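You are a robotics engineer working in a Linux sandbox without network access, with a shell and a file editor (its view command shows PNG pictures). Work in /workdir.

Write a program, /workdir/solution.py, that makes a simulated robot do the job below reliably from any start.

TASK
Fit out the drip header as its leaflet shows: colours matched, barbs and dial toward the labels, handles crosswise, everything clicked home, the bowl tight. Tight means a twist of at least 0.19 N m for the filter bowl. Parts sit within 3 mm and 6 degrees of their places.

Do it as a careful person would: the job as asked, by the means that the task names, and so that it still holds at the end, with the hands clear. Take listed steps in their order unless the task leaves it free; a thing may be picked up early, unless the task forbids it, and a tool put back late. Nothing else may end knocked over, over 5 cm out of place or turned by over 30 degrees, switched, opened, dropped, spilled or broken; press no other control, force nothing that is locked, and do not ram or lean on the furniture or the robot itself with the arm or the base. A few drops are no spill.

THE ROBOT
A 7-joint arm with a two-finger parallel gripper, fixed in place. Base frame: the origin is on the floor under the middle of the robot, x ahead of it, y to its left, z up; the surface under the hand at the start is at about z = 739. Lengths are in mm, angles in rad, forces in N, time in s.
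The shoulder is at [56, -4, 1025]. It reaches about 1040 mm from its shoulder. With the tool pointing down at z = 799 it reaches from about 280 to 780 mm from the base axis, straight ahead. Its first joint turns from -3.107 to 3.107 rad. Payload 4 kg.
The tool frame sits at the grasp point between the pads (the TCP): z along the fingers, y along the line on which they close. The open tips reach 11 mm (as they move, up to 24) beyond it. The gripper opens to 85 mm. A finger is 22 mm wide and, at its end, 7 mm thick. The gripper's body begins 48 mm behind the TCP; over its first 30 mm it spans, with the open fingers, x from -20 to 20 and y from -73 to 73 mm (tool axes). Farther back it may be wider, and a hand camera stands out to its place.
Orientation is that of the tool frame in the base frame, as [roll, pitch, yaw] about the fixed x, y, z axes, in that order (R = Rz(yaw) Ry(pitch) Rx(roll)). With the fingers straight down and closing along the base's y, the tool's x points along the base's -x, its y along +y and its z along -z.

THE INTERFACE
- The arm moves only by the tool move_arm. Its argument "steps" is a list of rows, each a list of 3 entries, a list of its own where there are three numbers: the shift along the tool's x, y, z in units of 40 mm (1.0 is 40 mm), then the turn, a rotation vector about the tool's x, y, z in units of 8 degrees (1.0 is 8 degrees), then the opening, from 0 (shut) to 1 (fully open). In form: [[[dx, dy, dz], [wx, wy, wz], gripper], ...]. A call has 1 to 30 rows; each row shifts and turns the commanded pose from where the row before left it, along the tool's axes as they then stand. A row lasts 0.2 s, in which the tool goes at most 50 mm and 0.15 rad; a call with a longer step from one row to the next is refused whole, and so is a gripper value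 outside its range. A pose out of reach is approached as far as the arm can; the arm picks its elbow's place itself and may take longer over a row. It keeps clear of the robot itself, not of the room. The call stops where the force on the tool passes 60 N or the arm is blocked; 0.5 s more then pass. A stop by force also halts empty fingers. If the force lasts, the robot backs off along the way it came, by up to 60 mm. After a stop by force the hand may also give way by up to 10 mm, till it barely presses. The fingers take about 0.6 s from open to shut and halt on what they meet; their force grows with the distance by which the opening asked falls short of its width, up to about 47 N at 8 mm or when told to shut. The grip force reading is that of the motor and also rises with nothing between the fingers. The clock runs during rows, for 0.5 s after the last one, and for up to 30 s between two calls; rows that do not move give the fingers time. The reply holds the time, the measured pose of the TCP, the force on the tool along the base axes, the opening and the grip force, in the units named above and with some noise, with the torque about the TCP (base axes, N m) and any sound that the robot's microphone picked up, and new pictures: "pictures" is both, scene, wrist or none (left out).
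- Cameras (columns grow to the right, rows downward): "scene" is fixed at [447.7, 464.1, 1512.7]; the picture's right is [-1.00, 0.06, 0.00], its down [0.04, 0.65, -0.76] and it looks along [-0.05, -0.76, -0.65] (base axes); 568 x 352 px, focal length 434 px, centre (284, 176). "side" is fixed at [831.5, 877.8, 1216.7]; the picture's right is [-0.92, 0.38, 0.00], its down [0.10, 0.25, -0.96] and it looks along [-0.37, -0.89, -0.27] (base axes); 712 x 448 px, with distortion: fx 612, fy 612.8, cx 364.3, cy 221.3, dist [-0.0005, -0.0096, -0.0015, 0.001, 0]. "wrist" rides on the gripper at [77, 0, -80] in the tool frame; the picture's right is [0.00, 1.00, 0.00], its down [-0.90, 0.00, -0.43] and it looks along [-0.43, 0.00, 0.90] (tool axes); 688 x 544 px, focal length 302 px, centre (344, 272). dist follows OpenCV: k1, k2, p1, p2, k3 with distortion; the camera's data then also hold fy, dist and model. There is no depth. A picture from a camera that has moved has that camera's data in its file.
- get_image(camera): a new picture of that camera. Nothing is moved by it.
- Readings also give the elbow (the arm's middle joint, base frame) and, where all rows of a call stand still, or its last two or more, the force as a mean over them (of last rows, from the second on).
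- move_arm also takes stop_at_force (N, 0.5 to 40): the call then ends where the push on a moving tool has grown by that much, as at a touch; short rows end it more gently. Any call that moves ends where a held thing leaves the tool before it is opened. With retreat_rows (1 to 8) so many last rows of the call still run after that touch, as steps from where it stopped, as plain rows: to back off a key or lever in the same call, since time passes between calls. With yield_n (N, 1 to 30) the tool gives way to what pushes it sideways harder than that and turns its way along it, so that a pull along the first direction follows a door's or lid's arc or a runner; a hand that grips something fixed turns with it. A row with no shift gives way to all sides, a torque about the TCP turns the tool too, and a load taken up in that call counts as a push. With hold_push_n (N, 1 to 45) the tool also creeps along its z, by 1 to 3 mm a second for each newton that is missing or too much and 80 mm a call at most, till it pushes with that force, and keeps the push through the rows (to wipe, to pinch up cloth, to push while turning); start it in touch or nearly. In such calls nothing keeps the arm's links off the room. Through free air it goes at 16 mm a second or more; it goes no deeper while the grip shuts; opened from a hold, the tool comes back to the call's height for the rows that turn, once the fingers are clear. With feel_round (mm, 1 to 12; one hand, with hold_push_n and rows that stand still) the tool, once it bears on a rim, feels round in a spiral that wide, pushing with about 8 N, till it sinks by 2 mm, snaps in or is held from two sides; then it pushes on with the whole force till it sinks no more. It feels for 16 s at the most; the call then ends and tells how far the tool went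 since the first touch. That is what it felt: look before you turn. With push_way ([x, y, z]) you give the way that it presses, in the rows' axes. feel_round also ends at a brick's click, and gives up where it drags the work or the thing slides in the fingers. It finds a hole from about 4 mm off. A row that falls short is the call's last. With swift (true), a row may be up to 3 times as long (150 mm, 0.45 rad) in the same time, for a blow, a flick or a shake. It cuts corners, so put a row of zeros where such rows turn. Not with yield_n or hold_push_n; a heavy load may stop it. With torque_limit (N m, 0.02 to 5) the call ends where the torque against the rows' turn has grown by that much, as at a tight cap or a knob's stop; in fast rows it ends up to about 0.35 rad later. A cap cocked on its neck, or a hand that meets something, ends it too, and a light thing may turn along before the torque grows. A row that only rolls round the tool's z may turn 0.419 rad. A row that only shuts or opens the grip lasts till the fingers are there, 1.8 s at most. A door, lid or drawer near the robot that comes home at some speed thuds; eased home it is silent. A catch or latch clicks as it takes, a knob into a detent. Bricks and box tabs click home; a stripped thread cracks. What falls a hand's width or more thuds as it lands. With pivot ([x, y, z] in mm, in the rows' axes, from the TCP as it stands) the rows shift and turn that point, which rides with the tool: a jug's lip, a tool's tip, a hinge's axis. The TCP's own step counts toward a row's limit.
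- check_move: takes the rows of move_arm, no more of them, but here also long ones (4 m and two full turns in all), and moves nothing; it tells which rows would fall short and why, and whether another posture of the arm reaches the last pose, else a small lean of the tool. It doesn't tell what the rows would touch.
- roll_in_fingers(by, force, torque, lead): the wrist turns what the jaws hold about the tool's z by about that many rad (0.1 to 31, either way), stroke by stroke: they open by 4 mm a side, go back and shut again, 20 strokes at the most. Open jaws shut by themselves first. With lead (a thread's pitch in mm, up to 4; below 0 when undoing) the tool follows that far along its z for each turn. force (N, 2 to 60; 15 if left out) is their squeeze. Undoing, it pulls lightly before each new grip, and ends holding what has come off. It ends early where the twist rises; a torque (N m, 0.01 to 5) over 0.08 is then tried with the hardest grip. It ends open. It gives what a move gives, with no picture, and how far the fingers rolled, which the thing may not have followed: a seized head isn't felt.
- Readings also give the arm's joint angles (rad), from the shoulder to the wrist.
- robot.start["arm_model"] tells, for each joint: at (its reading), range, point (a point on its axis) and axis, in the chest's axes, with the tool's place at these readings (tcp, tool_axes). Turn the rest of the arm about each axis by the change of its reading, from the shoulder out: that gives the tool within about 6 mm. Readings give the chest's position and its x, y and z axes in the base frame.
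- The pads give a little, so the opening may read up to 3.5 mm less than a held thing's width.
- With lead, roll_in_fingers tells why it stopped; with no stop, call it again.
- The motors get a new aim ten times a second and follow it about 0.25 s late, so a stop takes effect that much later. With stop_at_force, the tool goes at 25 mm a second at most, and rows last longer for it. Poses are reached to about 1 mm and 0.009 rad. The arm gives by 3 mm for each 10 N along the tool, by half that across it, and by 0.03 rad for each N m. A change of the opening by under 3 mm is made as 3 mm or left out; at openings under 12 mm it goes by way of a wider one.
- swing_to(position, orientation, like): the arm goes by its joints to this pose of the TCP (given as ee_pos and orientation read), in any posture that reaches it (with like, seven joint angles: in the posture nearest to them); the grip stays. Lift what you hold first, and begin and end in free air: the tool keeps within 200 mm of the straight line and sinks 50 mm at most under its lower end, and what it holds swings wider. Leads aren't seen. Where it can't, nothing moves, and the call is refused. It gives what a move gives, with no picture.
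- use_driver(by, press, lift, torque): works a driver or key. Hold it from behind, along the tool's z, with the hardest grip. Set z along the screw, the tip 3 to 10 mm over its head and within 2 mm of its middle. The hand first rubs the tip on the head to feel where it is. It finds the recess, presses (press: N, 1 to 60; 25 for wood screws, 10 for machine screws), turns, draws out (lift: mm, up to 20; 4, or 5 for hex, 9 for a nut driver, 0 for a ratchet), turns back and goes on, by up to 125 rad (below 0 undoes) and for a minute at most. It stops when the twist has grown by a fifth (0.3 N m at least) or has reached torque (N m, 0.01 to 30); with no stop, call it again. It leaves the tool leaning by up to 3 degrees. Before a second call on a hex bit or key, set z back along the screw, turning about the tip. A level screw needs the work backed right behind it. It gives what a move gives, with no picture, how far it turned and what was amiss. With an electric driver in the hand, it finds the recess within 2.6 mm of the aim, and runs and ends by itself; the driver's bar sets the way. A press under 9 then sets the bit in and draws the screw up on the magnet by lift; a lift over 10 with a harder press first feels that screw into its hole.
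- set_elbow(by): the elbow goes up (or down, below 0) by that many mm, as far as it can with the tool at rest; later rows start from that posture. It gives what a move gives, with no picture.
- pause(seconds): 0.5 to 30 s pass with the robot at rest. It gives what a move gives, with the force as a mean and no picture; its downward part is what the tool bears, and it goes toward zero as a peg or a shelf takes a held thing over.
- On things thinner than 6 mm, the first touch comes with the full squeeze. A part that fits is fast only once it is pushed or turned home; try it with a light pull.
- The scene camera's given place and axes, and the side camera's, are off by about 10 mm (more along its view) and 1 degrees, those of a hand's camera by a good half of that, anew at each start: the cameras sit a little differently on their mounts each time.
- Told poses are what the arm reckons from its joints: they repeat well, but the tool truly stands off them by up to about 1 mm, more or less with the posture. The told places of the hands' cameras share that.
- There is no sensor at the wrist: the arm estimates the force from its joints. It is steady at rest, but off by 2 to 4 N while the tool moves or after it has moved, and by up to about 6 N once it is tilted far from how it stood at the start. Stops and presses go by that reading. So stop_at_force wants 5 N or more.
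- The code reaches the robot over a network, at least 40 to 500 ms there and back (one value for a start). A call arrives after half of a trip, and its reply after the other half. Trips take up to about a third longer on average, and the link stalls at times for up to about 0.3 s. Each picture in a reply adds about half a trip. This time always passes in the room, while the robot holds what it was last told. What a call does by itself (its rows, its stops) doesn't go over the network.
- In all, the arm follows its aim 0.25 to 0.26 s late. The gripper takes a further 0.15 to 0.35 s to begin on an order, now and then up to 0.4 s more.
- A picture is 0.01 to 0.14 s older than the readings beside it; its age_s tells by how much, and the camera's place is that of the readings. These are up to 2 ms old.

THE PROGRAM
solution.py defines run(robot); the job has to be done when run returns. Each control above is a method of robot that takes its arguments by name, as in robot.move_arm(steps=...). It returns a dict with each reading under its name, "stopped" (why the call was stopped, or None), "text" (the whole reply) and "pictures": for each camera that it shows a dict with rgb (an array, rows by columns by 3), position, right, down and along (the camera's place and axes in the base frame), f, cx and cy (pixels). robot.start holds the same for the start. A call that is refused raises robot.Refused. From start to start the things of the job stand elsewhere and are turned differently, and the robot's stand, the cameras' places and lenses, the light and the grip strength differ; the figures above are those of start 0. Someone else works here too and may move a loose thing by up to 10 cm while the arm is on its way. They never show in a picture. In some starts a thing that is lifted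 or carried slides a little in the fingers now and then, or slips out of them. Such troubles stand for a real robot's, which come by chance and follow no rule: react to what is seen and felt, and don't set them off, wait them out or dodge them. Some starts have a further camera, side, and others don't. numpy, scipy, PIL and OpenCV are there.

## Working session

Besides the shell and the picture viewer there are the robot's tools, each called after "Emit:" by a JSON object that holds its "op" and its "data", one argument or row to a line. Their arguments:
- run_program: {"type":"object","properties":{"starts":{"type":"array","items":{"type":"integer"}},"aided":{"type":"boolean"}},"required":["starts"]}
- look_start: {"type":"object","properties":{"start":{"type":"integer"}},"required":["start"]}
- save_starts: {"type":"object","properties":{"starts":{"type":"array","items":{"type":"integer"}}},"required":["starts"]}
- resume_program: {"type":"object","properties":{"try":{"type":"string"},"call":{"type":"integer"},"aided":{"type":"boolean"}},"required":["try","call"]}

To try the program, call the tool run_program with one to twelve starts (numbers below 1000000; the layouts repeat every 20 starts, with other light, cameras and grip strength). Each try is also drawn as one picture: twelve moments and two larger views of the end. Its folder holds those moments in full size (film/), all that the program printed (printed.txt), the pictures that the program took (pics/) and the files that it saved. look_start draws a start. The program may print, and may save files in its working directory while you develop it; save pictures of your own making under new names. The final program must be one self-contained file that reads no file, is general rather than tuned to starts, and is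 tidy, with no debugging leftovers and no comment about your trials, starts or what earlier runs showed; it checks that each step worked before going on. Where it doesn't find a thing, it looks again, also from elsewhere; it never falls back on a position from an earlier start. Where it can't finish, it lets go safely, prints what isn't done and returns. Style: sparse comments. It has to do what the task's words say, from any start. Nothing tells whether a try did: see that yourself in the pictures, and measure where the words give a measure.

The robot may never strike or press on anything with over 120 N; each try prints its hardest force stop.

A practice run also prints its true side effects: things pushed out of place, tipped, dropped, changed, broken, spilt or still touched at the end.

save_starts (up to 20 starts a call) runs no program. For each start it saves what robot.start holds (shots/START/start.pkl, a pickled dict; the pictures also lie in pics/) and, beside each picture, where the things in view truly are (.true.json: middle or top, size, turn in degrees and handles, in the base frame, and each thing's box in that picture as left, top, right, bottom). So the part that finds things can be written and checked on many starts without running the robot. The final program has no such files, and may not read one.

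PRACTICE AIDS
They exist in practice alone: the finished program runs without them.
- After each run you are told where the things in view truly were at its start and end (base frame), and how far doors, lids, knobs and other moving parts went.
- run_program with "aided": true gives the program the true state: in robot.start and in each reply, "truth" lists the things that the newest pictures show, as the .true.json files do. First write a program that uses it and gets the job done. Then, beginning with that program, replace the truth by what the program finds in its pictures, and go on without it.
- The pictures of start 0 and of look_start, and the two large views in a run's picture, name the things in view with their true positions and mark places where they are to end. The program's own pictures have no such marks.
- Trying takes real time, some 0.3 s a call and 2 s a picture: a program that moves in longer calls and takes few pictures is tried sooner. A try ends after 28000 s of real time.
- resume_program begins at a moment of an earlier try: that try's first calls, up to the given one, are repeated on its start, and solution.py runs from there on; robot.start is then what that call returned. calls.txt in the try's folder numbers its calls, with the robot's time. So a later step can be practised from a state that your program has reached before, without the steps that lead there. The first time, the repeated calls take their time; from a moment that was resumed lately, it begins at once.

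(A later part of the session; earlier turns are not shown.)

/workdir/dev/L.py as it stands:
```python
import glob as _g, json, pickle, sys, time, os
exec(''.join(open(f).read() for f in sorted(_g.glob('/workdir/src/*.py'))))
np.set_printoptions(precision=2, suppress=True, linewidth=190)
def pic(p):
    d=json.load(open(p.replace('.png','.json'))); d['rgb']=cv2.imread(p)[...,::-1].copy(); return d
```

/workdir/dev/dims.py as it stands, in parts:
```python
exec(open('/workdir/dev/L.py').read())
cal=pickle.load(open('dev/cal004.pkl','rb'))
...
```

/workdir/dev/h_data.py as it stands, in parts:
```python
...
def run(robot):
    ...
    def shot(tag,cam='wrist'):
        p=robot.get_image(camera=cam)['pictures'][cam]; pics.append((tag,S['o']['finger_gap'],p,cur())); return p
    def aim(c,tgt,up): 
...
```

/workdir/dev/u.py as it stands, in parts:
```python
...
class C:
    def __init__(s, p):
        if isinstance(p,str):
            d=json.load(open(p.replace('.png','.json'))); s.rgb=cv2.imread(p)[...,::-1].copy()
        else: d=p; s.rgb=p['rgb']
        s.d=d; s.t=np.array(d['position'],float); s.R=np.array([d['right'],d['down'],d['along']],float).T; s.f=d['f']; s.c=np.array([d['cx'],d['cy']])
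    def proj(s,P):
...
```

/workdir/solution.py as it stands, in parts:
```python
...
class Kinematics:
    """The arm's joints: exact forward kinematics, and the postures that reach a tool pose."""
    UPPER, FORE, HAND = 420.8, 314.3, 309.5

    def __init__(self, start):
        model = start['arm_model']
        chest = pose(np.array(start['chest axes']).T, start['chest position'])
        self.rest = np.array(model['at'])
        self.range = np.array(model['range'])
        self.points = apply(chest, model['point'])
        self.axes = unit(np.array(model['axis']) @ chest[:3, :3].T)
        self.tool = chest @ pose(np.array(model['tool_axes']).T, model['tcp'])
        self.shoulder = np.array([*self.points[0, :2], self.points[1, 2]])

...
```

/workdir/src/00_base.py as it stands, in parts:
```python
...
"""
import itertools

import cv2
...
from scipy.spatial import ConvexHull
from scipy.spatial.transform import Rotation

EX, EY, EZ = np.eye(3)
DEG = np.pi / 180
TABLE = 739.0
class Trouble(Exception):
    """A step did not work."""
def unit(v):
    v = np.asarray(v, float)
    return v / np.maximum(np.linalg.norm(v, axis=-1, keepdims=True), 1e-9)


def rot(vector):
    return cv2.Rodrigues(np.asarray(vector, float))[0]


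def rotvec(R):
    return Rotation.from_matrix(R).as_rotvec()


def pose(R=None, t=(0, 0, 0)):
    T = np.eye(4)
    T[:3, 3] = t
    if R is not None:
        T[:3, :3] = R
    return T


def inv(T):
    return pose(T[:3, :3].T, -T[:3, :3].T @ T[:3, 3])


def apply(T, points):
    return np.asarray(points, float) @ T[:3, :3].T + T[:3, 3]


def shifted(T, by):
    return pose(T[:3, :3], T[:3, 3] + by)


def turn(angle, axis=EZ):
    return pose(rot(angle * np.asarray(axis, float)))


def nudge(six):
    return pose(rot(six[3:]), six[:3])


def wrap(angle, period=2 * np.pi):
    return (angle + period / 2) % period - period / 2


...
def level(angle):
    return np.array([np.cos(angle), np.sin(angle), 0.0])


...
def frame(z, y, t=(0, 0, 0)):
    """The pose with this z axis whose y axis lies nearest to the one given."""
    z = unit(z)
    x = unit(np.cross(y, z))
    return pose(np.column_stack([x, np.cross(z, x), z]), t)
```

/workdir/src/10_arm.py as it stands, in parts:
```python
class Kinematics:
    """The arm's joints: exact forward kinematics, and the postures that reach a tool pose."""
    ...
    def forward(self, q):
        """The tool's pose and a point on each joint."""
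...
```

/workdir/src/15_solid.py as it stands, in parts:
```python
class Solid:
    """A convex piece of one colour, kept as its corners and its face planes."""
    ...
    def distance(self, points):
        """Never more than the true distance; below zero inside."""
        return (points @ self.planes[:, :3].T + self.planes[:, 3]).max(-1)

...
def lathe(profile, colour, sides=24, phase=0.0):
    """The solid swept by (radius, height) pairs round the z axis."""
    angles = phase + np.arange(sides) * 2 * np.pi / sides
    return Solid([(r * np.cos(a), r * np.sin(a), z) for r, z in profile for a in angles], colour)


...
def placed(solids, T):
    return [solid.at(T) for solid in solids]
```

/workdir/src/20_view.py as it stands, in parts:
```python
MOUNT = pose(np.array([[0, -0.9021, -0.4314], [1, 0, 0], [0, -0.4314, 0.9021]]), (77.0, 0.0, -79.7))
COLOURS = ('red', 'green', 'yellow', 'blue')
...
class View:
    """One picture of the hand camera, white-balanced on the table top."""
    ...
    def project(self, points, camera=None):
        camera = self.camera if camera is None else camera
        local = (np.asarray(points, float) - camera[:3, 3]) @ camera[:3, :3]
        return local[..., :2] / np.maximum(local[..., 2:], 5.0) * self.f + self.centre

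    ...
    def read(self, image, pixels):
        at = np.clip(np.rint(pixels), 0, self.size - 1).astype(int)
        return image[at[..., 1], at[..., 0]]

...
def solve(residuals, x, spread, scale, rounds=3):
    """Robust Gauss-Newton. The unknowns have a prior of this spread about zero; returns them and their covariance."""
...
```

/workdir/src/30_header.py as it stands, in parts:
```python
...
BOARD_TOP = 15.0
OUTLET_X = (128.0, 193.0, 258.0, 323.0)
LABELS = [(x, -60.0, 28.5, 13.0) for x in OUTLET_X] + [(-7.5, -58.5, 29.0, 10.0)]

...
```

View /tmp/m.png

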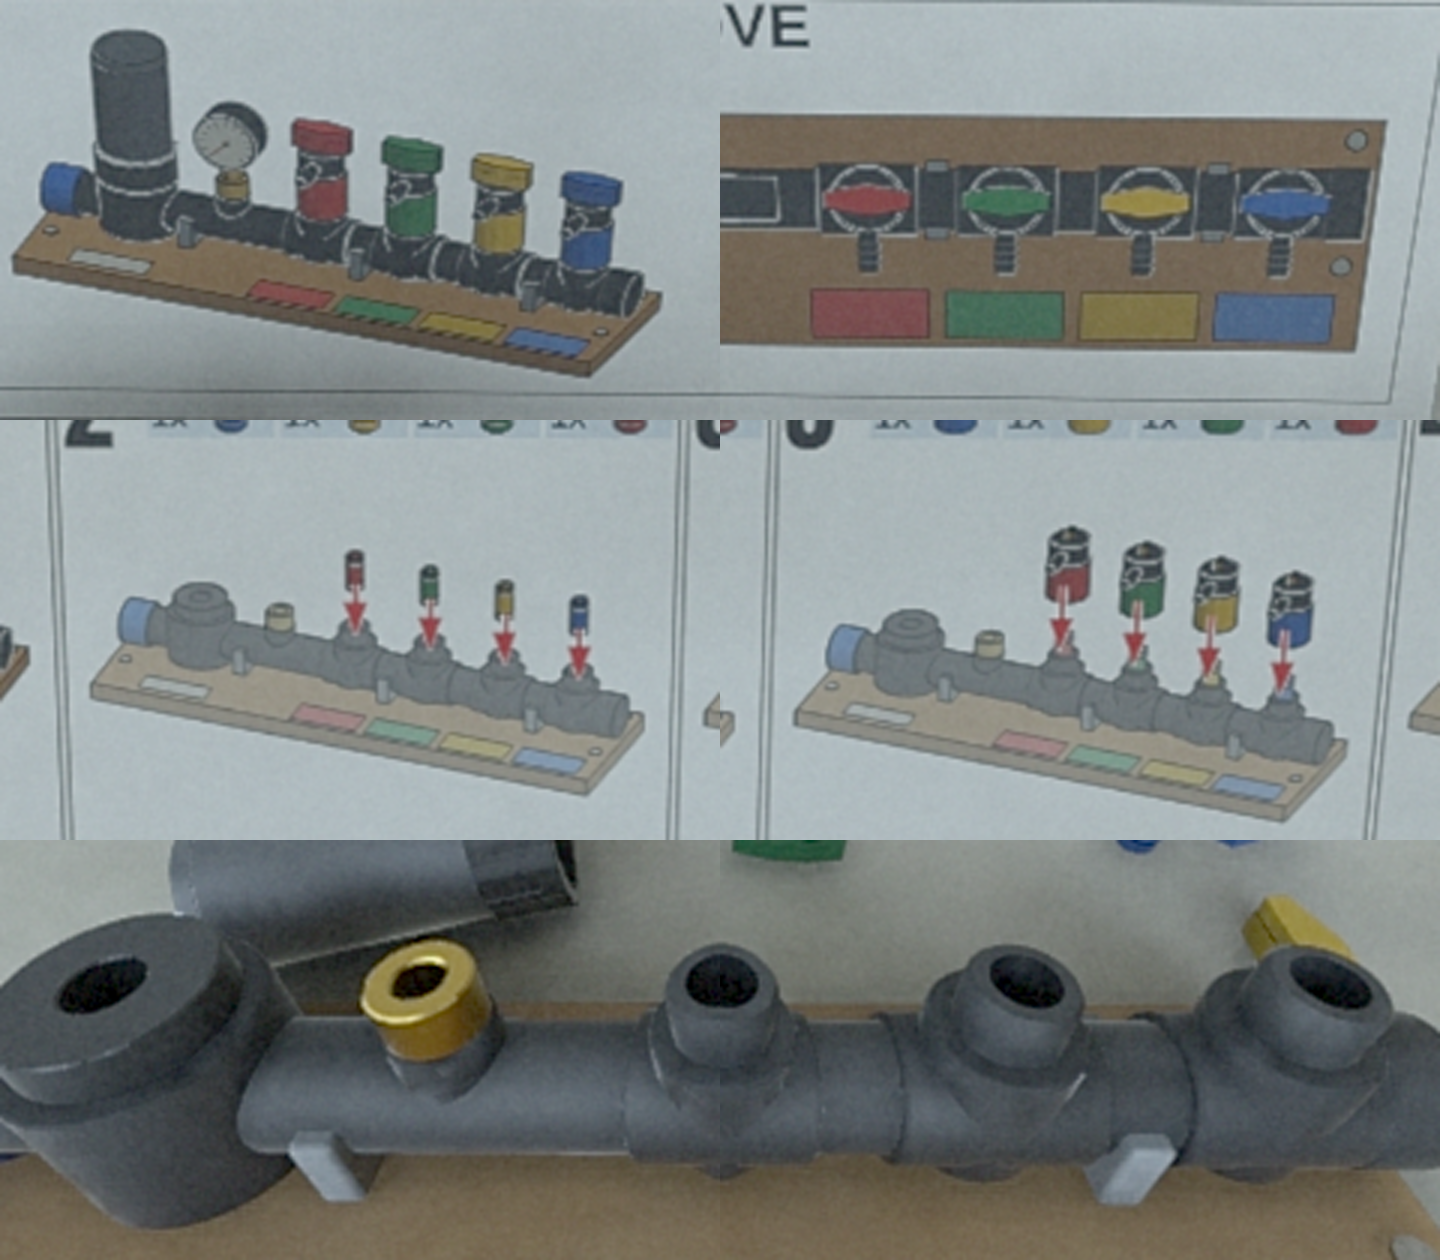

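```bash
cd /workdir && cat dev/u.py && python3 - <<'E'
exec(open('/workdir/dev/L.py').read())
ims=[]
for s in range(20):
    st=pickle.load(open(f'shots/{s}/start.pkl','rb')); p=st['pictures']['scene']
    X,Y=np.meshgrid(np.arange(1300,-500,-6.),np.arange(1200,-1300,-6.),indexing='ij')
    P=np.stack([X,Y,0*X+739],-1)-p['position']; d=P@p['along']
    u=(P@p['right'])/np.maximum(d,1)*p['f']+p['cx']; v=(P@p['down'])/np.maximum(d,1)*p['f']+p['cy']
    im=cv2.remap(p['rgb'][...,::-1].copy(),u.astype(np.float32),v.astype(np.float32),cv2.INTER_LINEAR)
    im=(255*(im/255.)**0.7).astype(np.uint8)
    c=(200,int(1240/6)); cv2.circle(im,c,int(800/6),(0,0,255),1); cv2.circle(im,c,3,(0,0,255),-1)
    cv2.putText(im,str(s),(4,16),0,0.6,(0,255,255),1); ims.append(cv2.resize(im,None,fx=.85,fy=.85,interpolation=cv2.INTER_AREA))
cv2.imwrite('/tmp/m.png',np.vstack([np.hstack(ims[i:i+4]) for i in range(0,20,4)]))
E
```

```text
import json, numpy as np, cv2, pickle
np.set_printoptions(precision=2, suppress=True, linewidth=170)
class C:
    def __init__(s, p):
        if isinstance(p,str):
            d=json.load(open(p.replace('.png','.json'))); s.rgb=cv2.imread(p)[...,::-1].copy()
        else: d=p; s.rgb=p['rgb']
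        s.d=d; s.t=np.array(d['position'],float); s.R=np.array([d['right'],d['down'],d['along']],float).T; s.f=d['f']; s.c=np.array([d['cx'],d['cy']])
    def proj(s,P):
        q=(np.asarray(P,float)-s.t)@s.R; return q[...,:2]/q[...,2:]*s.f+s.c
    def ray(s,uv):
        uv=np.asarray(uv,float); v=np.concatenate([(uv-s.c)/s.f,np.ones(uv.shape[:-1]+(1,))],-1)@s.R.T; return v/np.linalg.norm(v,axis=-1,keepdims=True)
    def onz(s,uv,z):
        r=s.ray(uv); return s.t+r*((z-s.t[2])/r[...,2:])
def tri(obs):
    A=np.zeros((3,3));b=np.zeros(3)
    for c,uv in obs:
        r=c.ray(uv);M=np.eye(3)-np.outer(r,r);A+=M;b+=M@c.t
    return np.linalg.solve(A,b)
```

View /tmp/m.png

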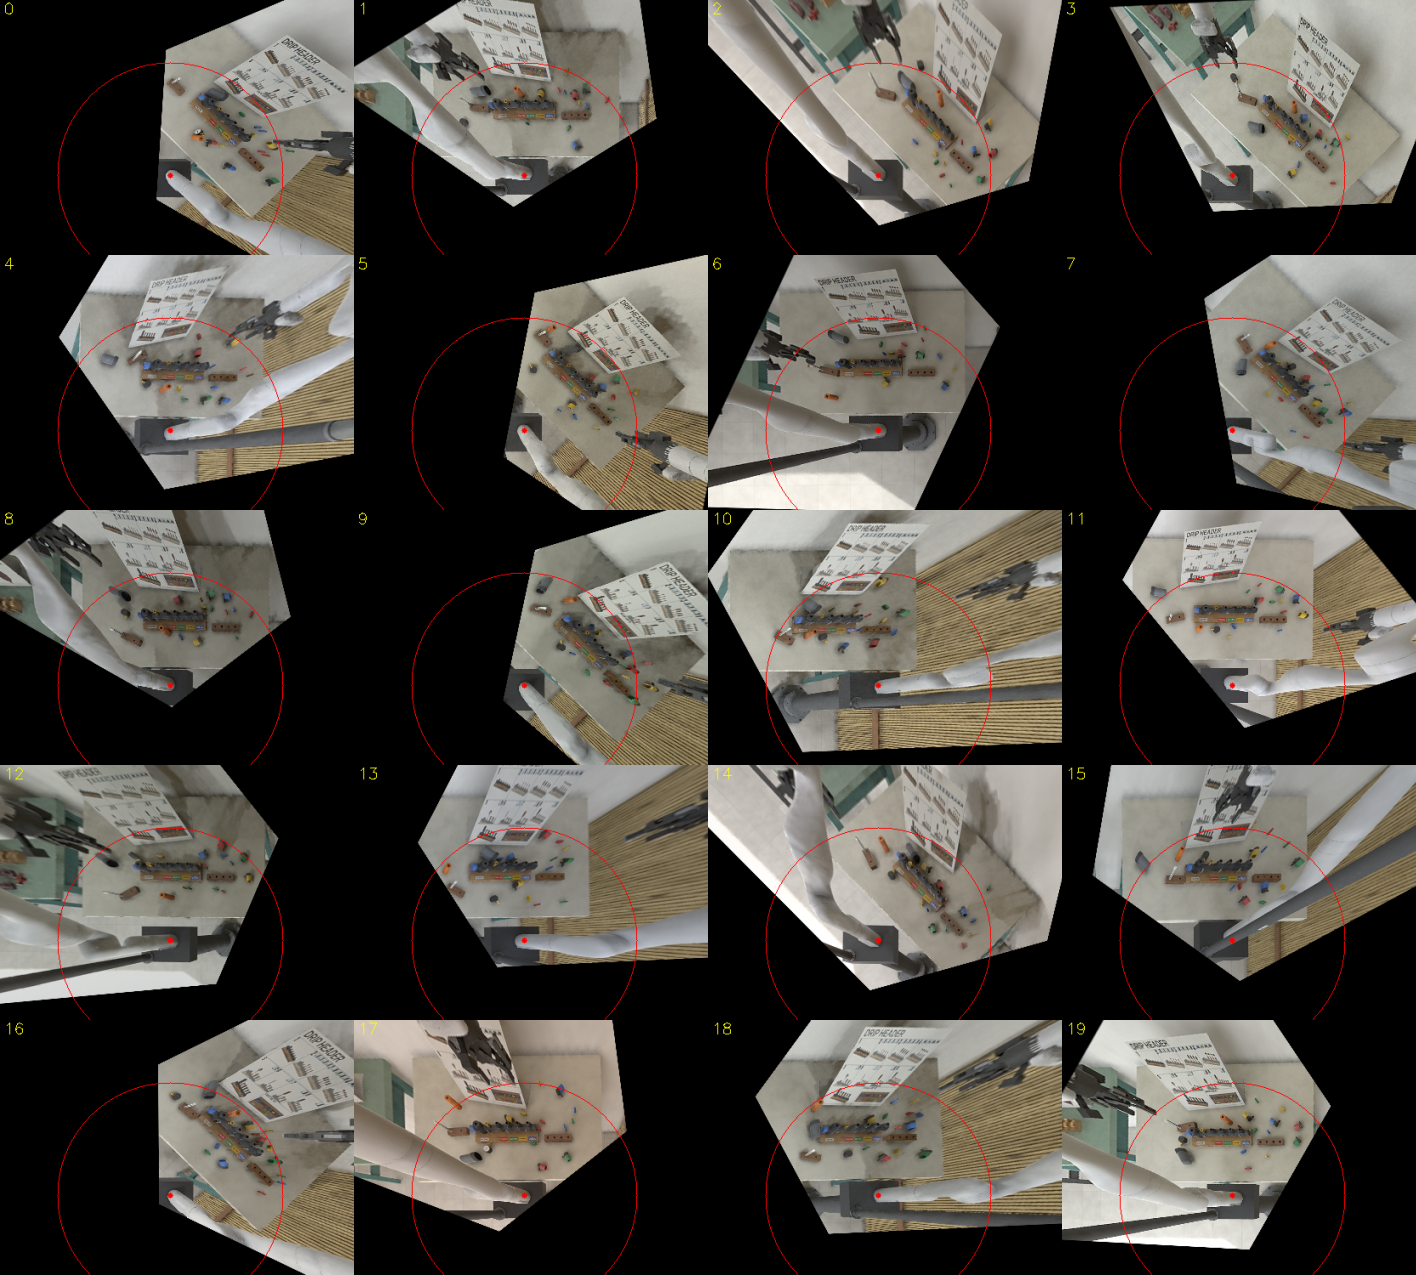

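```bash
cd /workdir && cat > dev/hdr2.py <<'E'
exec(open('/workdir/dev/L.py').read())
cal=pickle.load(open('dev/cal004.pkl','rb'))
H,e=cal[0]
out=[]
def circ(x,z,r):
    a=np.linspace(0,2*np.pi,28,endpoint=False); return np.c_[x+r*np.cos(a),r*np.sin(a),z+0*a]
def circx(x,z,r):
    a=np.linspace(0,2*np.pi,28,endpoint=False); return np.c_[x+0*a,r*np.cos(a),z+r*np.sin(a)]
zt=float(sys.argv[1])
for n,cs in ((39,(30,160,290)),(34,(30,160)),(29,(290,)),(41,(30,160)),(37,(30,))):
    v=View(pic(f'runs/002_start0/pics/{n:03d}_wrist.png'),85,MOUNT@nudge(e)); S=3
    im=cv2.resize((255*(v.raw[...,::-1]/255.)**0.5).astype(np.uint8),None,fx=S,fy=S,interpolation=cv2.INTER_CUBIC)
    C=[(circ(132+64*k,zt,7.5),(0,0,255)) for k in range(4)]+[(circ(132+64*k,zt-3,12),(0,255,0)) for k in range(4)]+[(circ(132+64*k,57,17),(255,255,0)) for k in range(4)]
    C+=[(circ(68,71,11),(0,0,255)),(circ(68,71,5.3),(0,0,255)),(circ(0,70,8),(0,0,255)),(circ(0,70,22),(0,255,0)),(circ(0,59,26),(255,255,0)),(circx(-63,34,18.5),(0,0,255)),(circx(-42,34,18.5),(0,0,255)),(circx(361,34,18.5),(0,0,255))]
    for P,c in C:
        for u in (v.project(apply(H,P))+.5)*S: cv2.circle(im,(int(u[0]),int(u[1])),1,c,-1)
    for c in cs:
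        m=v.project(apply(H,[c,0,55]))*S; out.append(cv2.getRectSubPix(im,(480,330),(float(m[0]),float(m[1]))))
cv2.imwrite('/tmp/m.png',np.vstack([np.hstack(out[i:i+3]) for i in range(0,9,3)]))
E
python3 dev/hdr2.py 73
```

```text
(no output)
```

View /tmp/m.png

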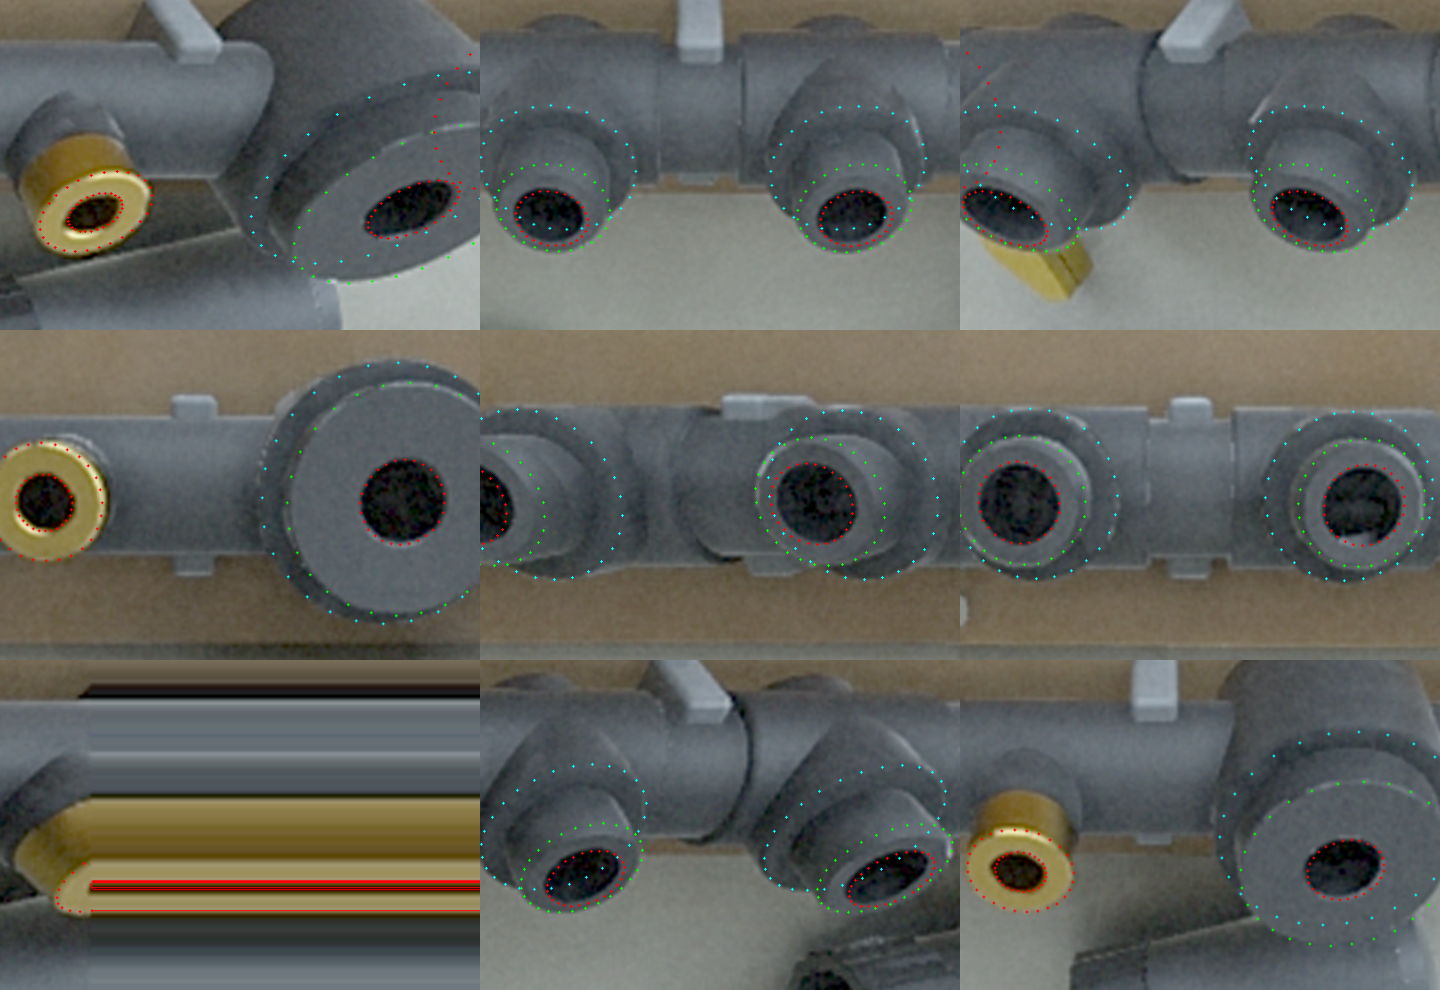

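```bash
cd /workdir
cat > src/12_move.py <<'E'


class Arm:
    """Sends moves to the robot and keeps its newest readings."""

    def __init__(self, robot):
        self.robot, self.model = robot, Kinematics(robot.start)
        self.opening = 1.0
        self.note(robot.start)

    def note(self, reply):
        self.tool = pose(Rotation.from_euler('xyz', reply['orientation']).as_matrix(), reply['ee_pos'])
        self.joints, self.gap = np.array(reply['joint angles']), reply['finger_gap']
        self.force, self.torque = np.array(reply['wrist_force']), np.array(reply['ft_torque'])
        self.stopped, self.text = reply.get('stopped'), reply.get('text', '')

    def call(self, name, **arguments):
        try:
            self.note(getattr(self.robot, name)(**arguments))
        except self.robot.Refused as refusal:
            raise Trouble(f'the robot refused a move: {refusal}') from refusal

    def follow(self, poses, **options):
        """Goes through these poses, one row each; False if the move was cut short."""
        steps = [inv(a) @ b for a, b in zip([self.tool, *poses], poses)]
        rows = [[(T[:3, 3] / 40).tolist(), (rotvec(T[:3, :3]) / (8 * DEG)).tolist(), self.opening] for T in steps]
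        for first in range(0, len(rows), 30):
            self.call('move_arm', steps=rows[first:first + 30], pictures='none', **options)
            if self.stopped:
                return False
        return True

    def line(self, goal, stride=25.0, **options):
        shift, spin = goal[:3, 3] - self.tool[:3, 3], rotvec(goal[:3, :3] @ self.tool[:3, :3].T)
        count = int(max(np.linalg.norm(shift) / stride, np.linalg.norm(spin) / 0.1)) + 1
        return self.follow([pose(rot(s * spin) @ self.tool[:3, :3], self.tool[:3, 3] + s * shift)
                            for s in np.arange(1, count + 1) / count], **options)

    def rise(self, height, stride=25.0):
        return self.line(shifted(self.tool, height * EZ), stride)

    def settle(self, goal, within=0.5):
        """Takes up what the joints' friction left of a move."""
        for _ in range(3):
            error = inv(self.tool) @ goal
            if np.linalg.norm(error[:3, 3]) < within and np.linalg.norm(rotvec(error[:3, :3])) < 0.012:
                break
            self.line(goal)

    def rest(self, rows=1, **options):
        return self.follow([self.tool] * rows, **options)

    def set_gap(self, gap):
        self.opening = float(np.clip(gap / 85, 0, 1))
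        self.rest()

    def swing(self, joints):
        T = self.model.forward(joints)[0]
        self.call('swing_to', position=T[:3, 3].tolist(), like=joints.tolist(),
                  orientation=Rotation.from_matrix(T[:3, :3]).as_euler('xyz').tolist())
E
cat > src/16_hand.py <<'E'


BODY = np.array([(0, y, -66, 20) for y in (-22, 0, 22)] + [(0, y, -88, 30) for y in (-16, 16)]
                + [(0, 0, z, 41) for z in (-112, -140, -170)] + [(0, 0, z, 50) for z in (-205, -245, -285, -310)]
                + [(80, y, -95, 23) for y in (-10, 10)] + [(55, 0, -110, 20), (-42, 0, -92, 19), (-42, 0, -108, 19)]
                + [(x, y, -148, 20) for x in (45, 63) for y in (-30, 0, 30)], float)


def fingertip(gap):
    """How far the tips reach beyond the TCP."""
    return np.sqrt(56.7 ** 2 - (gap / 2 - 5.5) ** 2) - 32


def finger_shapes(gap):
    """The side view (y, z) of a finger and of its links, each with its half width."""
    y, z = gap / 2, fingertip(gap)
    pad = [(y, z), (y + 7, z), (y + 13, z - 6), (y + 13, z - 38), (y, z - 38)]
    links = [(y + 1, z - 43), (y + 13, z - 38), (y + 31, z - 44), (63 + gap / 10, -56 - gap / 4), (7, -77)]
    return (np.array(pad), 11), (np.array(links), 19)


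@functools.cache
def finger_solids(gap):
    return [Solid([(x, side * y, z) for x in (-half, half) for y, z in shape], 'black')
            for shape, half in finger_shapes(gap) for side in (-1, 1)]


@functools.cache
def hand_balls(gap):
    """Balls (x, y, z, radius) that cover the hand; the fingers are covered by bare points."""
    points = []
    for shape, half in finger_shapes(gap):
        for a, b in zip(shape, np.roll(shape, -1, 0)):
            edge = np.linspace(a, b, int(np.linalg.norm(b - a) / (0.65 * half)) + 1, endpoint=False)
            points += [(x, side * y, z, 0) for y, z in edge for x in np.linspace(-half, half, 4) for side in (-1, 1)]
    return np.vstack([points, BODY])


def balls_round(solids):
    return np.array([(*corner, 0) for solid in solids for corner in solid.corners[::1 + len(solid.corners) // 32]]
                    + [(*solid.middle, -solid.distance(solid.middle)) for solid in solids])


def clearance(T, balls, solids, enough=30.0):
    """The least distance from balls that ride on this pose to any of the solids."""
    centres, least = apply(T, balls[:, :3]), enough
    if not solids:
        return least
    middles, radii = np.array([s.middle for s in solids]), np.array([s.radius for s in solids])
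    near = cdist(middles, centres) - balls[:, 3] - radii[:, None]
    for k in np.flatnonzero(near.min(1) < enough):
        close = near[k] < least
        if close.any():
            least = min(least, (solids[k].distance(centres[close]) - balls[close, 3]).min())
    return least
E
python3 - <<'E'
import re
p='/workdir/src/00_base.py'; s=open(p).read()
s=s.replace("import itertools\n","import functools\nimport itertools\n").replace("from scipy.spatial.transform","from scipy.spatial.distance import cdist\nfrom scipy.spatial.transform")
open(p,'w').write(s)
p='/workdir/src/30_header.py'; s=open(p).read()
s=s.replace("OUTLET_X = (128.0, 193.0, 258.0, 323.0)\nLABELS = [(x, -60.0, 28.5, 13.0) for x in OUTLET_X] + [(-7.5, -58.5, 29.0, 10.0)]",
"""GAUGE_X = 68.0
OUTLET_X = (132.0, 196.0, 260.0, 324.0)
LABELS = [(x, -60.0, 28.0, 13.0) for x in OUTLET_X] + [(0.0, -60.0, 28.0, 10.0)]
ALONG_PIPE = pose(t=(0, 0, 35)) @ turn(np.pi / 2, EY)
HEADER = [box((-63, 362), (-76.5, 41.5), (0, BOARD_TOP), 'wood'),
          rod(18.5, -63, -42, 'blue', 12).at(ALONG_PIPE), rod(18.5, -42, 362, 'black', 12).at(ALONG_PIPE),
          rod(26, BOARD_TOP, 59, 'black', 16), rod(22, 59, 70, 'black', 16),
          rod(11, 50, 71, 'yellow', 12).at(pose(t=(GAUGE_X, 0, 0)))]
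HEADER += [rod(radius, 40, top, 'black', 12).at(pose(t=(x, 0, 0))) for x in OUTLET_X for radius, top in ((18, 59), (12, 73))]
HEADER += [box((x - 5, x + 5), (-22, 22), (BOARD_TOP, 46), 'grey') for x in (42, 164, 292)]""")
open(p,'w').write(s)
E
python3 - <<'E'
exec(open('/workdir/dev/L.py').read())
print(hand_balls(30).shape)
# list of non-standard poses at the 20 starts
for s in range(20):
    th={}
    for f in _g.glob(f'/workdir/shots/{s}/pics/*.true.json'):
        for t in json.load(open(f))['things']: th[t['name']]=t
    odd=[(n,t['tilt'],t['centre'][2]) for n,t in th.items() if ('gauge' in n or 'bowl' in n) or ('line tap' in n and (t['tilt']!=90 or t['centre'][2]!=753)) or (('handle' in n or 'cartr' in n or 'pack' in n or 'spine' in n) and t['tilt']!=0)]
    print(s,len(th),odd)
E
```

```text
(295, 4)
0 16 [('filter bowl', 92, 766.0), ('pressure gauge', 165, 773.0)]
1 16 [('filter bowl', 92, 766.0), ('pressure gauge', 90, 750.0)]
2 16 [('filter bowl', 92, 766.0), ('pressure gauge', 90, 750.0)]
3 16 [('filter bowl', 92, 766.0), ('pressure gauge', 90, 750.0)]
4 16 [('filter bowl', 92, 766.0), ('pressure gauge', 90, 750.0)]
5 16 [('filter bowl', 92, 766.0), ('pressure gauge', 90, 750.0), ('red line tap', 88, 757.0)]
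6 16 [('filter bowl', 92, 766.0), ('pressure gauge', 90, 750.0), ('red line tap', 88, 757.0), ('yellow line tap', 90, 758.0)]
7 16 [('filter bowl', 92, 766.0), ('pressure gauge', 90, 750.0)]
8 16 [('filter bowl', 92, 766.0), ('pressure gauge', 90, 750.0)]
9 16 [('filter bowl', 92, 766.0), ('pressure gauge', 90, 750.0)]
10 16 [('filter bowl', 92, 766.0), ('pressure gauge', 90, 750.0)]
11 16 [('filter bowl', 92, 766.0), ('pressure gauge', 90, 750.0)]
12 16 [('filter bowl', 92, 766.0), ('pressure gauge', 75, 758.0)]
13 16 [('filter bowl', 92, 766.0), ('pressure gauge', 90, 750.0), ('blue line tap', 88, 756.0)]
14 16 [('filter bowl', 92, 766.0), ('pressure gauge', 90, 750.0), ('red line tap', 92, 756.0)]
15 16 [('filter bowl', 92, 766.0), ('pressure gauge', 90, 750.0)]
16 16 [('filter bowl', 92, 766.0), ('pressure gauge', 90, 750.0)]
17 16 [('filter bowl', 92, 766.0), ('pressure gauge', 90, 750.0)]
18 16 [('filter bowl', 92, 766.0), ('pressure gauge', 90, 750.0)]
19 16 [('filter bowl', 92, 766.0), ('pressure gauge', 90, 750.0)]
```

```bash
cd /workdir && python3 - <<'E'
import pickle
st=pickle.load(open('shots/0/start.pkl','rb')); print(st['arm_model']['range'])
E
cat > src/10_arm.py <<'E'


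class Kinematics:
    """The arm's joints: exact forward kinematics, and the postures that reach a tool pose."""
    UPPER, FORE, HAND = 420.8, 314.3, 309.5
    SWIVELS = np.linspace(-0.9, 0.9, 7)

    def __init__(self, start):
        model = start['arm_model']
        chest = pose(np.array(start['chest axes']).T, start['chest position'])
        self.rest = np.array(model['at'])
        self.range = np.array(model['range'])
        self.points = apply(chest, model['point'])
        self.axes = unit(np.array(model['axis']) @ chest[:3, :3].T)
        self.tool = chest @ pose(np.array(model['tool_axes']).T, model['tcp'])
        self.shoulder = np.array([*self.points[0, :2], self.points[1, 2]])

    def forward(self, q):
        T = np.eye(4)
        for point, axis, change in zip(self.points, self.axes, q - self.rest):
            R = rot(axis * change)
            T = T @ pose(R, point - R @ point)
        return T @ self.tool

    def postures(self, poses, swivels=SWIVELS):
        """For each pose, the joint angles at each swivel of the elbow and either way of the wrist, and their strain."""
        line = poses[:, None, :3, 3] - self.HAND * poses[:, None, :3, 2] - self.shoulder
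        reach = np.linalg.norm(line, axis=-1, keepdims=True)
        along, span = line / reach, reach.clip(120, self.UPPER + self.FORE - 0.1)
        up = unit(EZ - along * along[..., 2:])
        a = (self.UPPER ** 2 - self.FORE ** 2 + span ** 2) / (2 * span)
        out = np.cos(swivels)[:, None] * up + np.sin(swivels)[:, None] * np.cross(along, up)
        upper = (a * along + np.sqrt(self.UPPER ** 2 - a ** 2) * out) / self.UPPER
        q1, q2 = np.arctan2(upper[..., 1], upper[..., 0]), np.arccos(upper[..., 2].clip(-1, 1))
        R = self._zy(q1, q2)
        fore = np.einsum('...ji,...j->...i', R, unit(line - self.UPPER * upper))
        q3, q4 = -np.arctan2(fore[..., 1], fore[..., 0]), np.arccos(fore[..., 2].clip(-1, 1))
        M = (R @ self._zy(-q3, q4)).swapaxes(-1, -2) @ (poses[:, None, :3, :3] * [-1, -1, 1])
        q5, q7 = -np.arctan2(M[..., 1, 2], M[..., 0, 2]), -np.arctan2(M[..., 2, 1], -M[..., 2, 0])
        q6 = np.arccos(M[..., 2, 2].clip(-1, 1))
        q = np.concatenate([np.stack([q1, q2, q3, q4, q5, q6, q7], -1),
                            np.stack([q1, q2, q3, q4, wrap(q5 + np.pi), -q6, wrap(q7 + np.pi)], -1)], 1)
        margin = np.minimum(q - self.range[:, 0], self.range[:, 1] - q).min(-1)
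        reach, singular = reach[..., 0], np.exp(-(q[..., 5] / 0.3) ** 2) * np.sin(q[..., 4]) ** 2
        strain = (0.5 * np.tile(swivels, 2) ** 2 + 0.05 * (q[..., 4] ** 2 + q[..., 2] ** 2) + 0.02 * q[..., 6] ** 2
                  + 12 * np.maximum(0.35 - margin, 0) ** 2 + np.maximum(reach - 710, 0) / 15 + 2 * singular)
        return q, np.where((margin > 0.04) & (reach < self.UPPER + self.FORE - 2), strain, np.inf)

    def easiest(self, *poses):
        """The posture for the first pose from which the others are reached with the least strain."""
        q, strain = self.postures(np.array(poses))
        worst = strain.max(0)
        return q[0, worst.argmin()] if np.isfinite(worst.min()) else None

    def nearest(self, T, joints):
        q, strain = self.postures(T[None], np.linspace(-1.8, 1.8, 61))
        away = np.linalg.norm(q[0] - joints, axis=1) + np.where(np.isfinite(strain[0]), 0, np.inf)
        return q[0, away.argmin()] if away.min() < 1.2 else None

    @staticmethod
    def _zy(a, b):
        ca, sa, cb, sb = np.cos(a), np.sin(a), np.cos(b), np.sin(b)
        return np.stack([ca * cb, -sa, ca * sb, sa * cb, ca, sa * sb, -sb, 0 * a, cb], -1).reshape(*a.shape, 3, 3)
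E
sed -i 's/T = self.model.forward(joints)\[0\]/T = self.model.forward(joints)/' src/12_move.py
python3 - <<'E'
exec(open('/workdir/dev/L.py').read())
st=pickle.load(open('shots/0/start.pkl','rb')); K=Kinematics(st)
rng=np.random.default_rng(0); Ts=[]
for i in range(3000):
    q=np.array([0,.7,0,1.6,0,.5,0])+rng.normal(0,.4,7); Ts.append(K.forward(q))
Ts=np.array(Ts); t=time.time(); q,s=K.postures(Ts); print(time.time()-t,np.isfinite(s).any(1).mean())
e=[]
for i in range(300):
    for j in np.flatnonzero(np.isfinite(s[i])): E=inv(Ts[i])@K.forward(q[i,j]); e.append([np.linalg.norm(E[:3,3]),np.linalg.norm(rotvec(E[:3,:3]))])
print(np.max(e,0)*[1,57],np.mean(e,0)*[1,57])
E
```

```text
[[-3.05433, 3.05433], [-2.19911, 2.19911], [-3.05433, 3.05433], [0.03491, 2.53073], [-3.05433, 3.05433], [-2.04204, 2.04204], [-3.05433, 3.05433]]
0.028728961944580078 0.986
[24.84  0.32] [9.68 0.02]
```

```bash
cd /workdir && python3 - <<'E'
p='/workdir/src/10_arm.py'; s=open(p).read()
a=s.index("    def forward(self, q):"); b=s.index("    def postures(")
s=s[:a]+'''    def chain(self, q):
        """The tool's pose and its Jacobian, in metres and rad."""
        T, points, axes = np.eye(4), [], []
        for point, axis, change in zip(self.points, self.axes, q - self.rest):
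            points.append(apply(T, point))
            axes.append(T[:3, :3] @ axis)
            R = rot(axis * change)
            T = T @ pose(R, point - R @ point)
        T = T @ self.tool
        return T, np.hstack([np.cross(axes, T[:3, 3] - points) / 1000, axes]).T

    def forward(self, q):
        return self.chain(q)[0]

    def track(self, q, goal):
        """The posture that a straight move from this one ends in, or None where it can't be made."""
        for _ in range(40):
            T, J = self.chain(q)
            error = np.concatenate([(goal[:3, 3] - T[:3, 3]) / 1000, rotvec(goal[:3, :3] @ T[:3, :3].T)])
            if np.abs(error).max() < 3e-4:
                return q if q[3] > 0.14 else None
            step = J.T @ np.linalg.solve(J @ J.T + 1e-6 * np.eye(6), error)
            q = q + step * min(1, 0.15 / np.abs(step).max())
            if (q < self.range[:, 0]).any() or (q > self.range[:, 1]).any():
                return None
        return None

'''+s[b:]
a=s.index("    def easiest("); b=s.index("    @staticmethod")
s=s[:a]+'''    def easiest(self, *poses):
        """The least strained posture for the first pose from which straight moves reach the others, or None."""
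        q, strain = self.postures(np.array(poses))
        worst = strain.max(0)
        for k in np.argsort(worst)[:np.isfinite(worst).sum()]:
            joints = self.track(q[0, k], poses[0])
            if joints is not None and all(self.track(joints, T) is not None for T in poses[1:]):
                return joints
        return None

'''+s[b:]
s=s.replace("exact forward kinematics, and the postures that reach a tool pose","where a posture puts the tool, and the postures that reach a tool pose")
s=s.replace("For each pose, the joint angles at each","For each pose, rough joint angles at each")
s=s.replace("def postures(self, poses, swivels=SWIVELS):","def postures(self, poses):").replace("np.cos(swivels)","np.cos(self.SWIVELS)").replace("np.sin(swivels)","np.sin(self.SWIVELS)").replace("np.tile(swivels, 2)","np.tile(self.SWIVELS, 2)")
open(p,'w').write(s)
p='/workdir/src/00_base.py'; s=open(p).read()
s=s.replace("    return Rotation.from_matrix(R).as_rotvec()","    return cv2.Rodrigues(np.ascontiguousarray(R))[0][:, 0]")
open(p,'w').write(s)
E
python3 - <<'E'
exec(open('/workdir/dev/L.py').read())
st=pickle.load(open('shots/0/start.pkl','rb')); K=Kinematics(st)
rng=np.random.default_rng(0); Ts=[]
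for i in range(300):
    q=np.array([0,.7,0,1.6,0,.5,0])+rng.normal(0,.4,7); Ts.append(K.forward(q))
t=time.time(); r=[K.easiest(T,shifted(T,50*EZ)) for T in Ts]; print((time.time()-t)/300,np.mean([x is not None for x in r]))
for v in ([1e-5,0,0],[1e-4,2e-4,0],[0,3.14,0],[2,2,1]): print(rotvec(rot(v))*1e3)
E
```

```text
0.002342180411020915 0.9866666666666667
[0. 0. 0.]
[0.1 0.2 0. ]
[   0. 3140.    0.]
[2000. 2000. 1000.]
```

```bash
cd /workdir && cat > src/35_parts.py <<'E'


SIDEWAYS = turn(np.pi / 2, EX)
# A grip line runs through a part between these two points; the pads close on it, along one of its ways or any way.
GripLine = collections.namedtuple('GripLine', 'start end width ways')


class Part:
    """A part's frame has its origin at the foot and z up its axis; fitted, it is turned as the header's frame is."""
    turns = 0

    def __init__(self, colour, x):
        self.colour, self.x = colour, x
        self.body = self.build(colour)
        self.balls = balls_round(self.body)
        self.middle = np.array([0, 0, self.height / 2])
        self.pose = None

    def solids(self):
        return [] if self.pose is None else placed(self.body, self.pose)

    def __str__(self):
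        return f'{self.colour} {self.name}' if self.colour in COLOURS else self.name


class Cartridge(Part):
    name, height, seat = 'cartridge', 32, 45
    grips = [GripLine((0, 0, 2), (0, 0, 30), 14, None)]

    @staticmethod
    def build(colour):
        return [lathe([(5.5, 0), (7, 2), (7, 30), (5.5, 32)], colour, 16)]


class Tap(Part):
    name, height, seat, turns = 'tap', 61, 59, 1
    grips = [GripLine((0, 0, 1), (0, 0, 33), 34, None)]

    @staticmethod
    def build(colour):
        return [rod(17.2, 0, 34, colour, 12, np.pi / 12), rod(16, 34, 52, 'black'),
                box((-3.5, 3.5), (-3.5, 3.5), (52, 61), 'yellow'),
                rod(4.5, 15, 38, 'black', 12).at(pose(t=(0, 0, 43)) @ SIDEWAYS)]


class Handle(Part):
    name, height, seat, turns = 'handle', 17, 111, 2
    grips = [GripLine((0, 0, 0), (0, 0, 17), 16, [EY]), GripLine((0, 0, 0), (0, 0, 17), 40, [EX])]

    @staticmethod
    def build(colour):
        plan = [(i * x, j * y) for x, y in ((20, 4.1), (1, 7.8)) for i in (-1, 1) for j in (-1, 1)]
        return [Solid([(x, y, z) for x, y in plan for z in (0, 17)], colour)]


class Gauge(Part):
    name, height, seat, turns = 'gauge', 70, 55.5, 1
    grips = [GripLine((0, -11, 47.5), (0, 11, 47.5), 45, [EX]), GripLine((0, 0, 30), (0, 0, 66), 22, [EY])]

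    @staticmethod
    def build(colour):
        return [rod(22.5, -11, 11, 'black', 32).at(pose(t=(0, 0, 47.5)) @ SIDEWAYS),
                rod(8.7, 15.5, 26, 'yellow', 6), rod(5, 0, 15.5, 'yellow', 12)]


class Spine(Part):
    name, height, seat = 'spine', 92, 56
    grips = [GripLine((0, 0, 4), (0, 0, 88), 15, None)]

    @staticmethod
    def build(colour):
        return [lathe([(7.5, 0), (7.5, 88), (5, 92)], colour, 16)]


class Pack(Part):
    name, height, seat = 'disc pack', 64, 70
    grips = [GripLine((0, 0, 1), (0, 0, 63), 36, None)]

    @staticmethod
    def build(colour):
        return [rod(18, 0, 64, colour)]


class Bowl(Part):
    name, height, seat = 'bowl', 107, 59
    grips = [GripLine((0, 0, 30), (0, 0, 98), 50, None)]

    @staticmethod
    def build(colour):
        return [rod(28, 0, 28, colour), lathe([(25, 28), (25, 98), (22, 103.6), (8, 107)], colour)]


def job_parts(colours):
    """All parts in the leaflet's order, for outlets whose labels have these colours."""
    return ([kind(colour, x) for kind in (Cartridge, Tap, Handle) for colour, x in zip(colours, OUTLET_X)]
            + [Gauge('black', GAUGE_X), Spine('white', 0), Pack('orange', 0), Bowl('grey', 0)])
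E
cat > src/50_grasp.py <<'E'


# The tool's pose in the part's frame, the width between the pads, and how far it is from being a firm hold.
Grasp = collections.namedtuple('Grasp', 'tool width cost')
PLAYS = (18, 12, 8)


def grasps(part):
    """The ways to take hold of a part as it lies."""
    up, found = part.pose[2, :3], []
    for line in part.grips:
        points = np.linspace(line.start, line.end, 65)
        axis, length = unit(points[-1] - points[0]), np.linalg.norm(points[-1] - points[0])
        ways = line.ways
        if ways is None:
            ways = [level(k * np.pi / 12) for k in range(12)] if abs(up[2]) > 0.95 else [unit(np.cross(axis, up))]
        tip = fingertip(line.width)
        for closing in [sign * way for way in ways for sign in (-1, 1) if abs(way @ up) < 0.45]:
            for lean in np.arange(-180, 180, 7.5) * DEG:
                way_in = np.cross(closing, EZ) * np.sin(lean) - EZ * np.cos(lean)
                if way_in @ up > -0.4 or (abs(up[2]) > 0.95 and abs(wrap(lean, 15 * DEG)) > 0.01):
                    continue
                R = frame(way_in, closing)[:3, :3]
                slant = abs(axis @ way_in)
                for anchor in points[np.linspace(0, 64, int(length / 5) + 1 if slant > 0.3 else 3).astype(int)]:
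                    for depth in (0,) if slant > 0.99 else (-2, 2, 5, 8, 11):
                        T = pose(R, anchor - way_in * (tip - depth))
                        local = (points - T[:3, 3]) @ R
                        touch = (np.abs(local[:, 0]) < 11.2) & (local[:, 2] < tip + 0.1) & (local[:, 2] > tip - 37)
                        if touch.mean() * length > 7:
                            centre = local[touch].mean(0)
                            lever = np.linalg.norm(points[touch].mean(0) - part.middle)
                            cost = 12 / (touch.mean() * length) + (centre[0] / 8) ** 2 + (lever / 60) ** 2
                            found.append(Grasp(T, line.width, cost))
    return found


def hand_room(T, width, solids, own=()):
    """The cost of the hand's nearness to things as it shuts or opens here, and the opening that suits."""
    low = min((apply(T, balls[:, :3])[:, 2] - balls[:, 3]).min() for balls in (hand_balls(width), hand_balls(width + 12)))
    best = (np.inf, None)
    if low - TABLE > 1.2:
        shut = min(clearance(T, hand_balls(width), solids, 10), 3 * (low - TABLE))
        for play in PLAYS:
            balls = hand_balls(width + play)
            room = min(shut, clearance(T, balls, solids, 10), clearance(shifted(T, 12 * EZ), balls, solids, 10))
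            if room > 1.0:
                best = min(best, (4 / room - 0.4 + 4 / play - 0.2, width + play), key=lambda option: option[0])
            if room >= shut:
                break
    if best[1] and own and min(clearance(shifted(T, k * EZ), hand_balls(width + 8), own, 3) for k in (0, 8, 16, 28)) < 2.5:
        return np.inf, None
    return best
E
python3 - <<'E'
p='/workdir/src/00_base.py'; s=open(p).read()
s=s.replace("import functools\n","import collections\nimport functools\n")
open(p,'w').write(s)
E
python3 - <<'E'
exec(open('/workdir/dev/L.py').read())
for p in job_parts(COLOURS)[3::4]+job_parts(COLOURS)[12:15]:
    for T in (np.eye(4),SIDEWAYS):
        p.pose=T; t=time.time(); g=grasps(p); print(p,len(g),round(time.time()-t,2))
E
```

```text
blue cartridge 5184 0.29
blue cartridge 744 0.03
blue tap 6168 0.3
blue tap 874 0.05
blue handle 536 0.04
blue handle 516 0.02
bowl 13056 0.62
bowl 1718 0.09
gauge 928 0.06
gauge 618 0.04
spine 16008 0.77
spine 2076 0.1
disc pack 12072 0.6
disc pack 1552 0.08
```

```bash
cd /workdir && python3 - <<'E'
exec(open('/workdir/dev/L.py').read())
out=[]
for s in (0,5,6,10,13,14):
    H,pics=pickle.load(open(f'runs/004_start{s}/data.pkl','rb'))
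    row=[]
    for tag,gap,p,T in pics:
        if tag in('survey',): row.append(cv2.resize((255*(p['rgb'][...,::-1]/255.)**0.7).astype(np.uint8),None,fx=.5,fy=.5,interpolation=cv2.INTER_AREA)[:230])
    out.append(np.hstack(row))
cv2.imwrite('/tmp/m.png',np.vstack(out))
E
```

```text
(no output)
```

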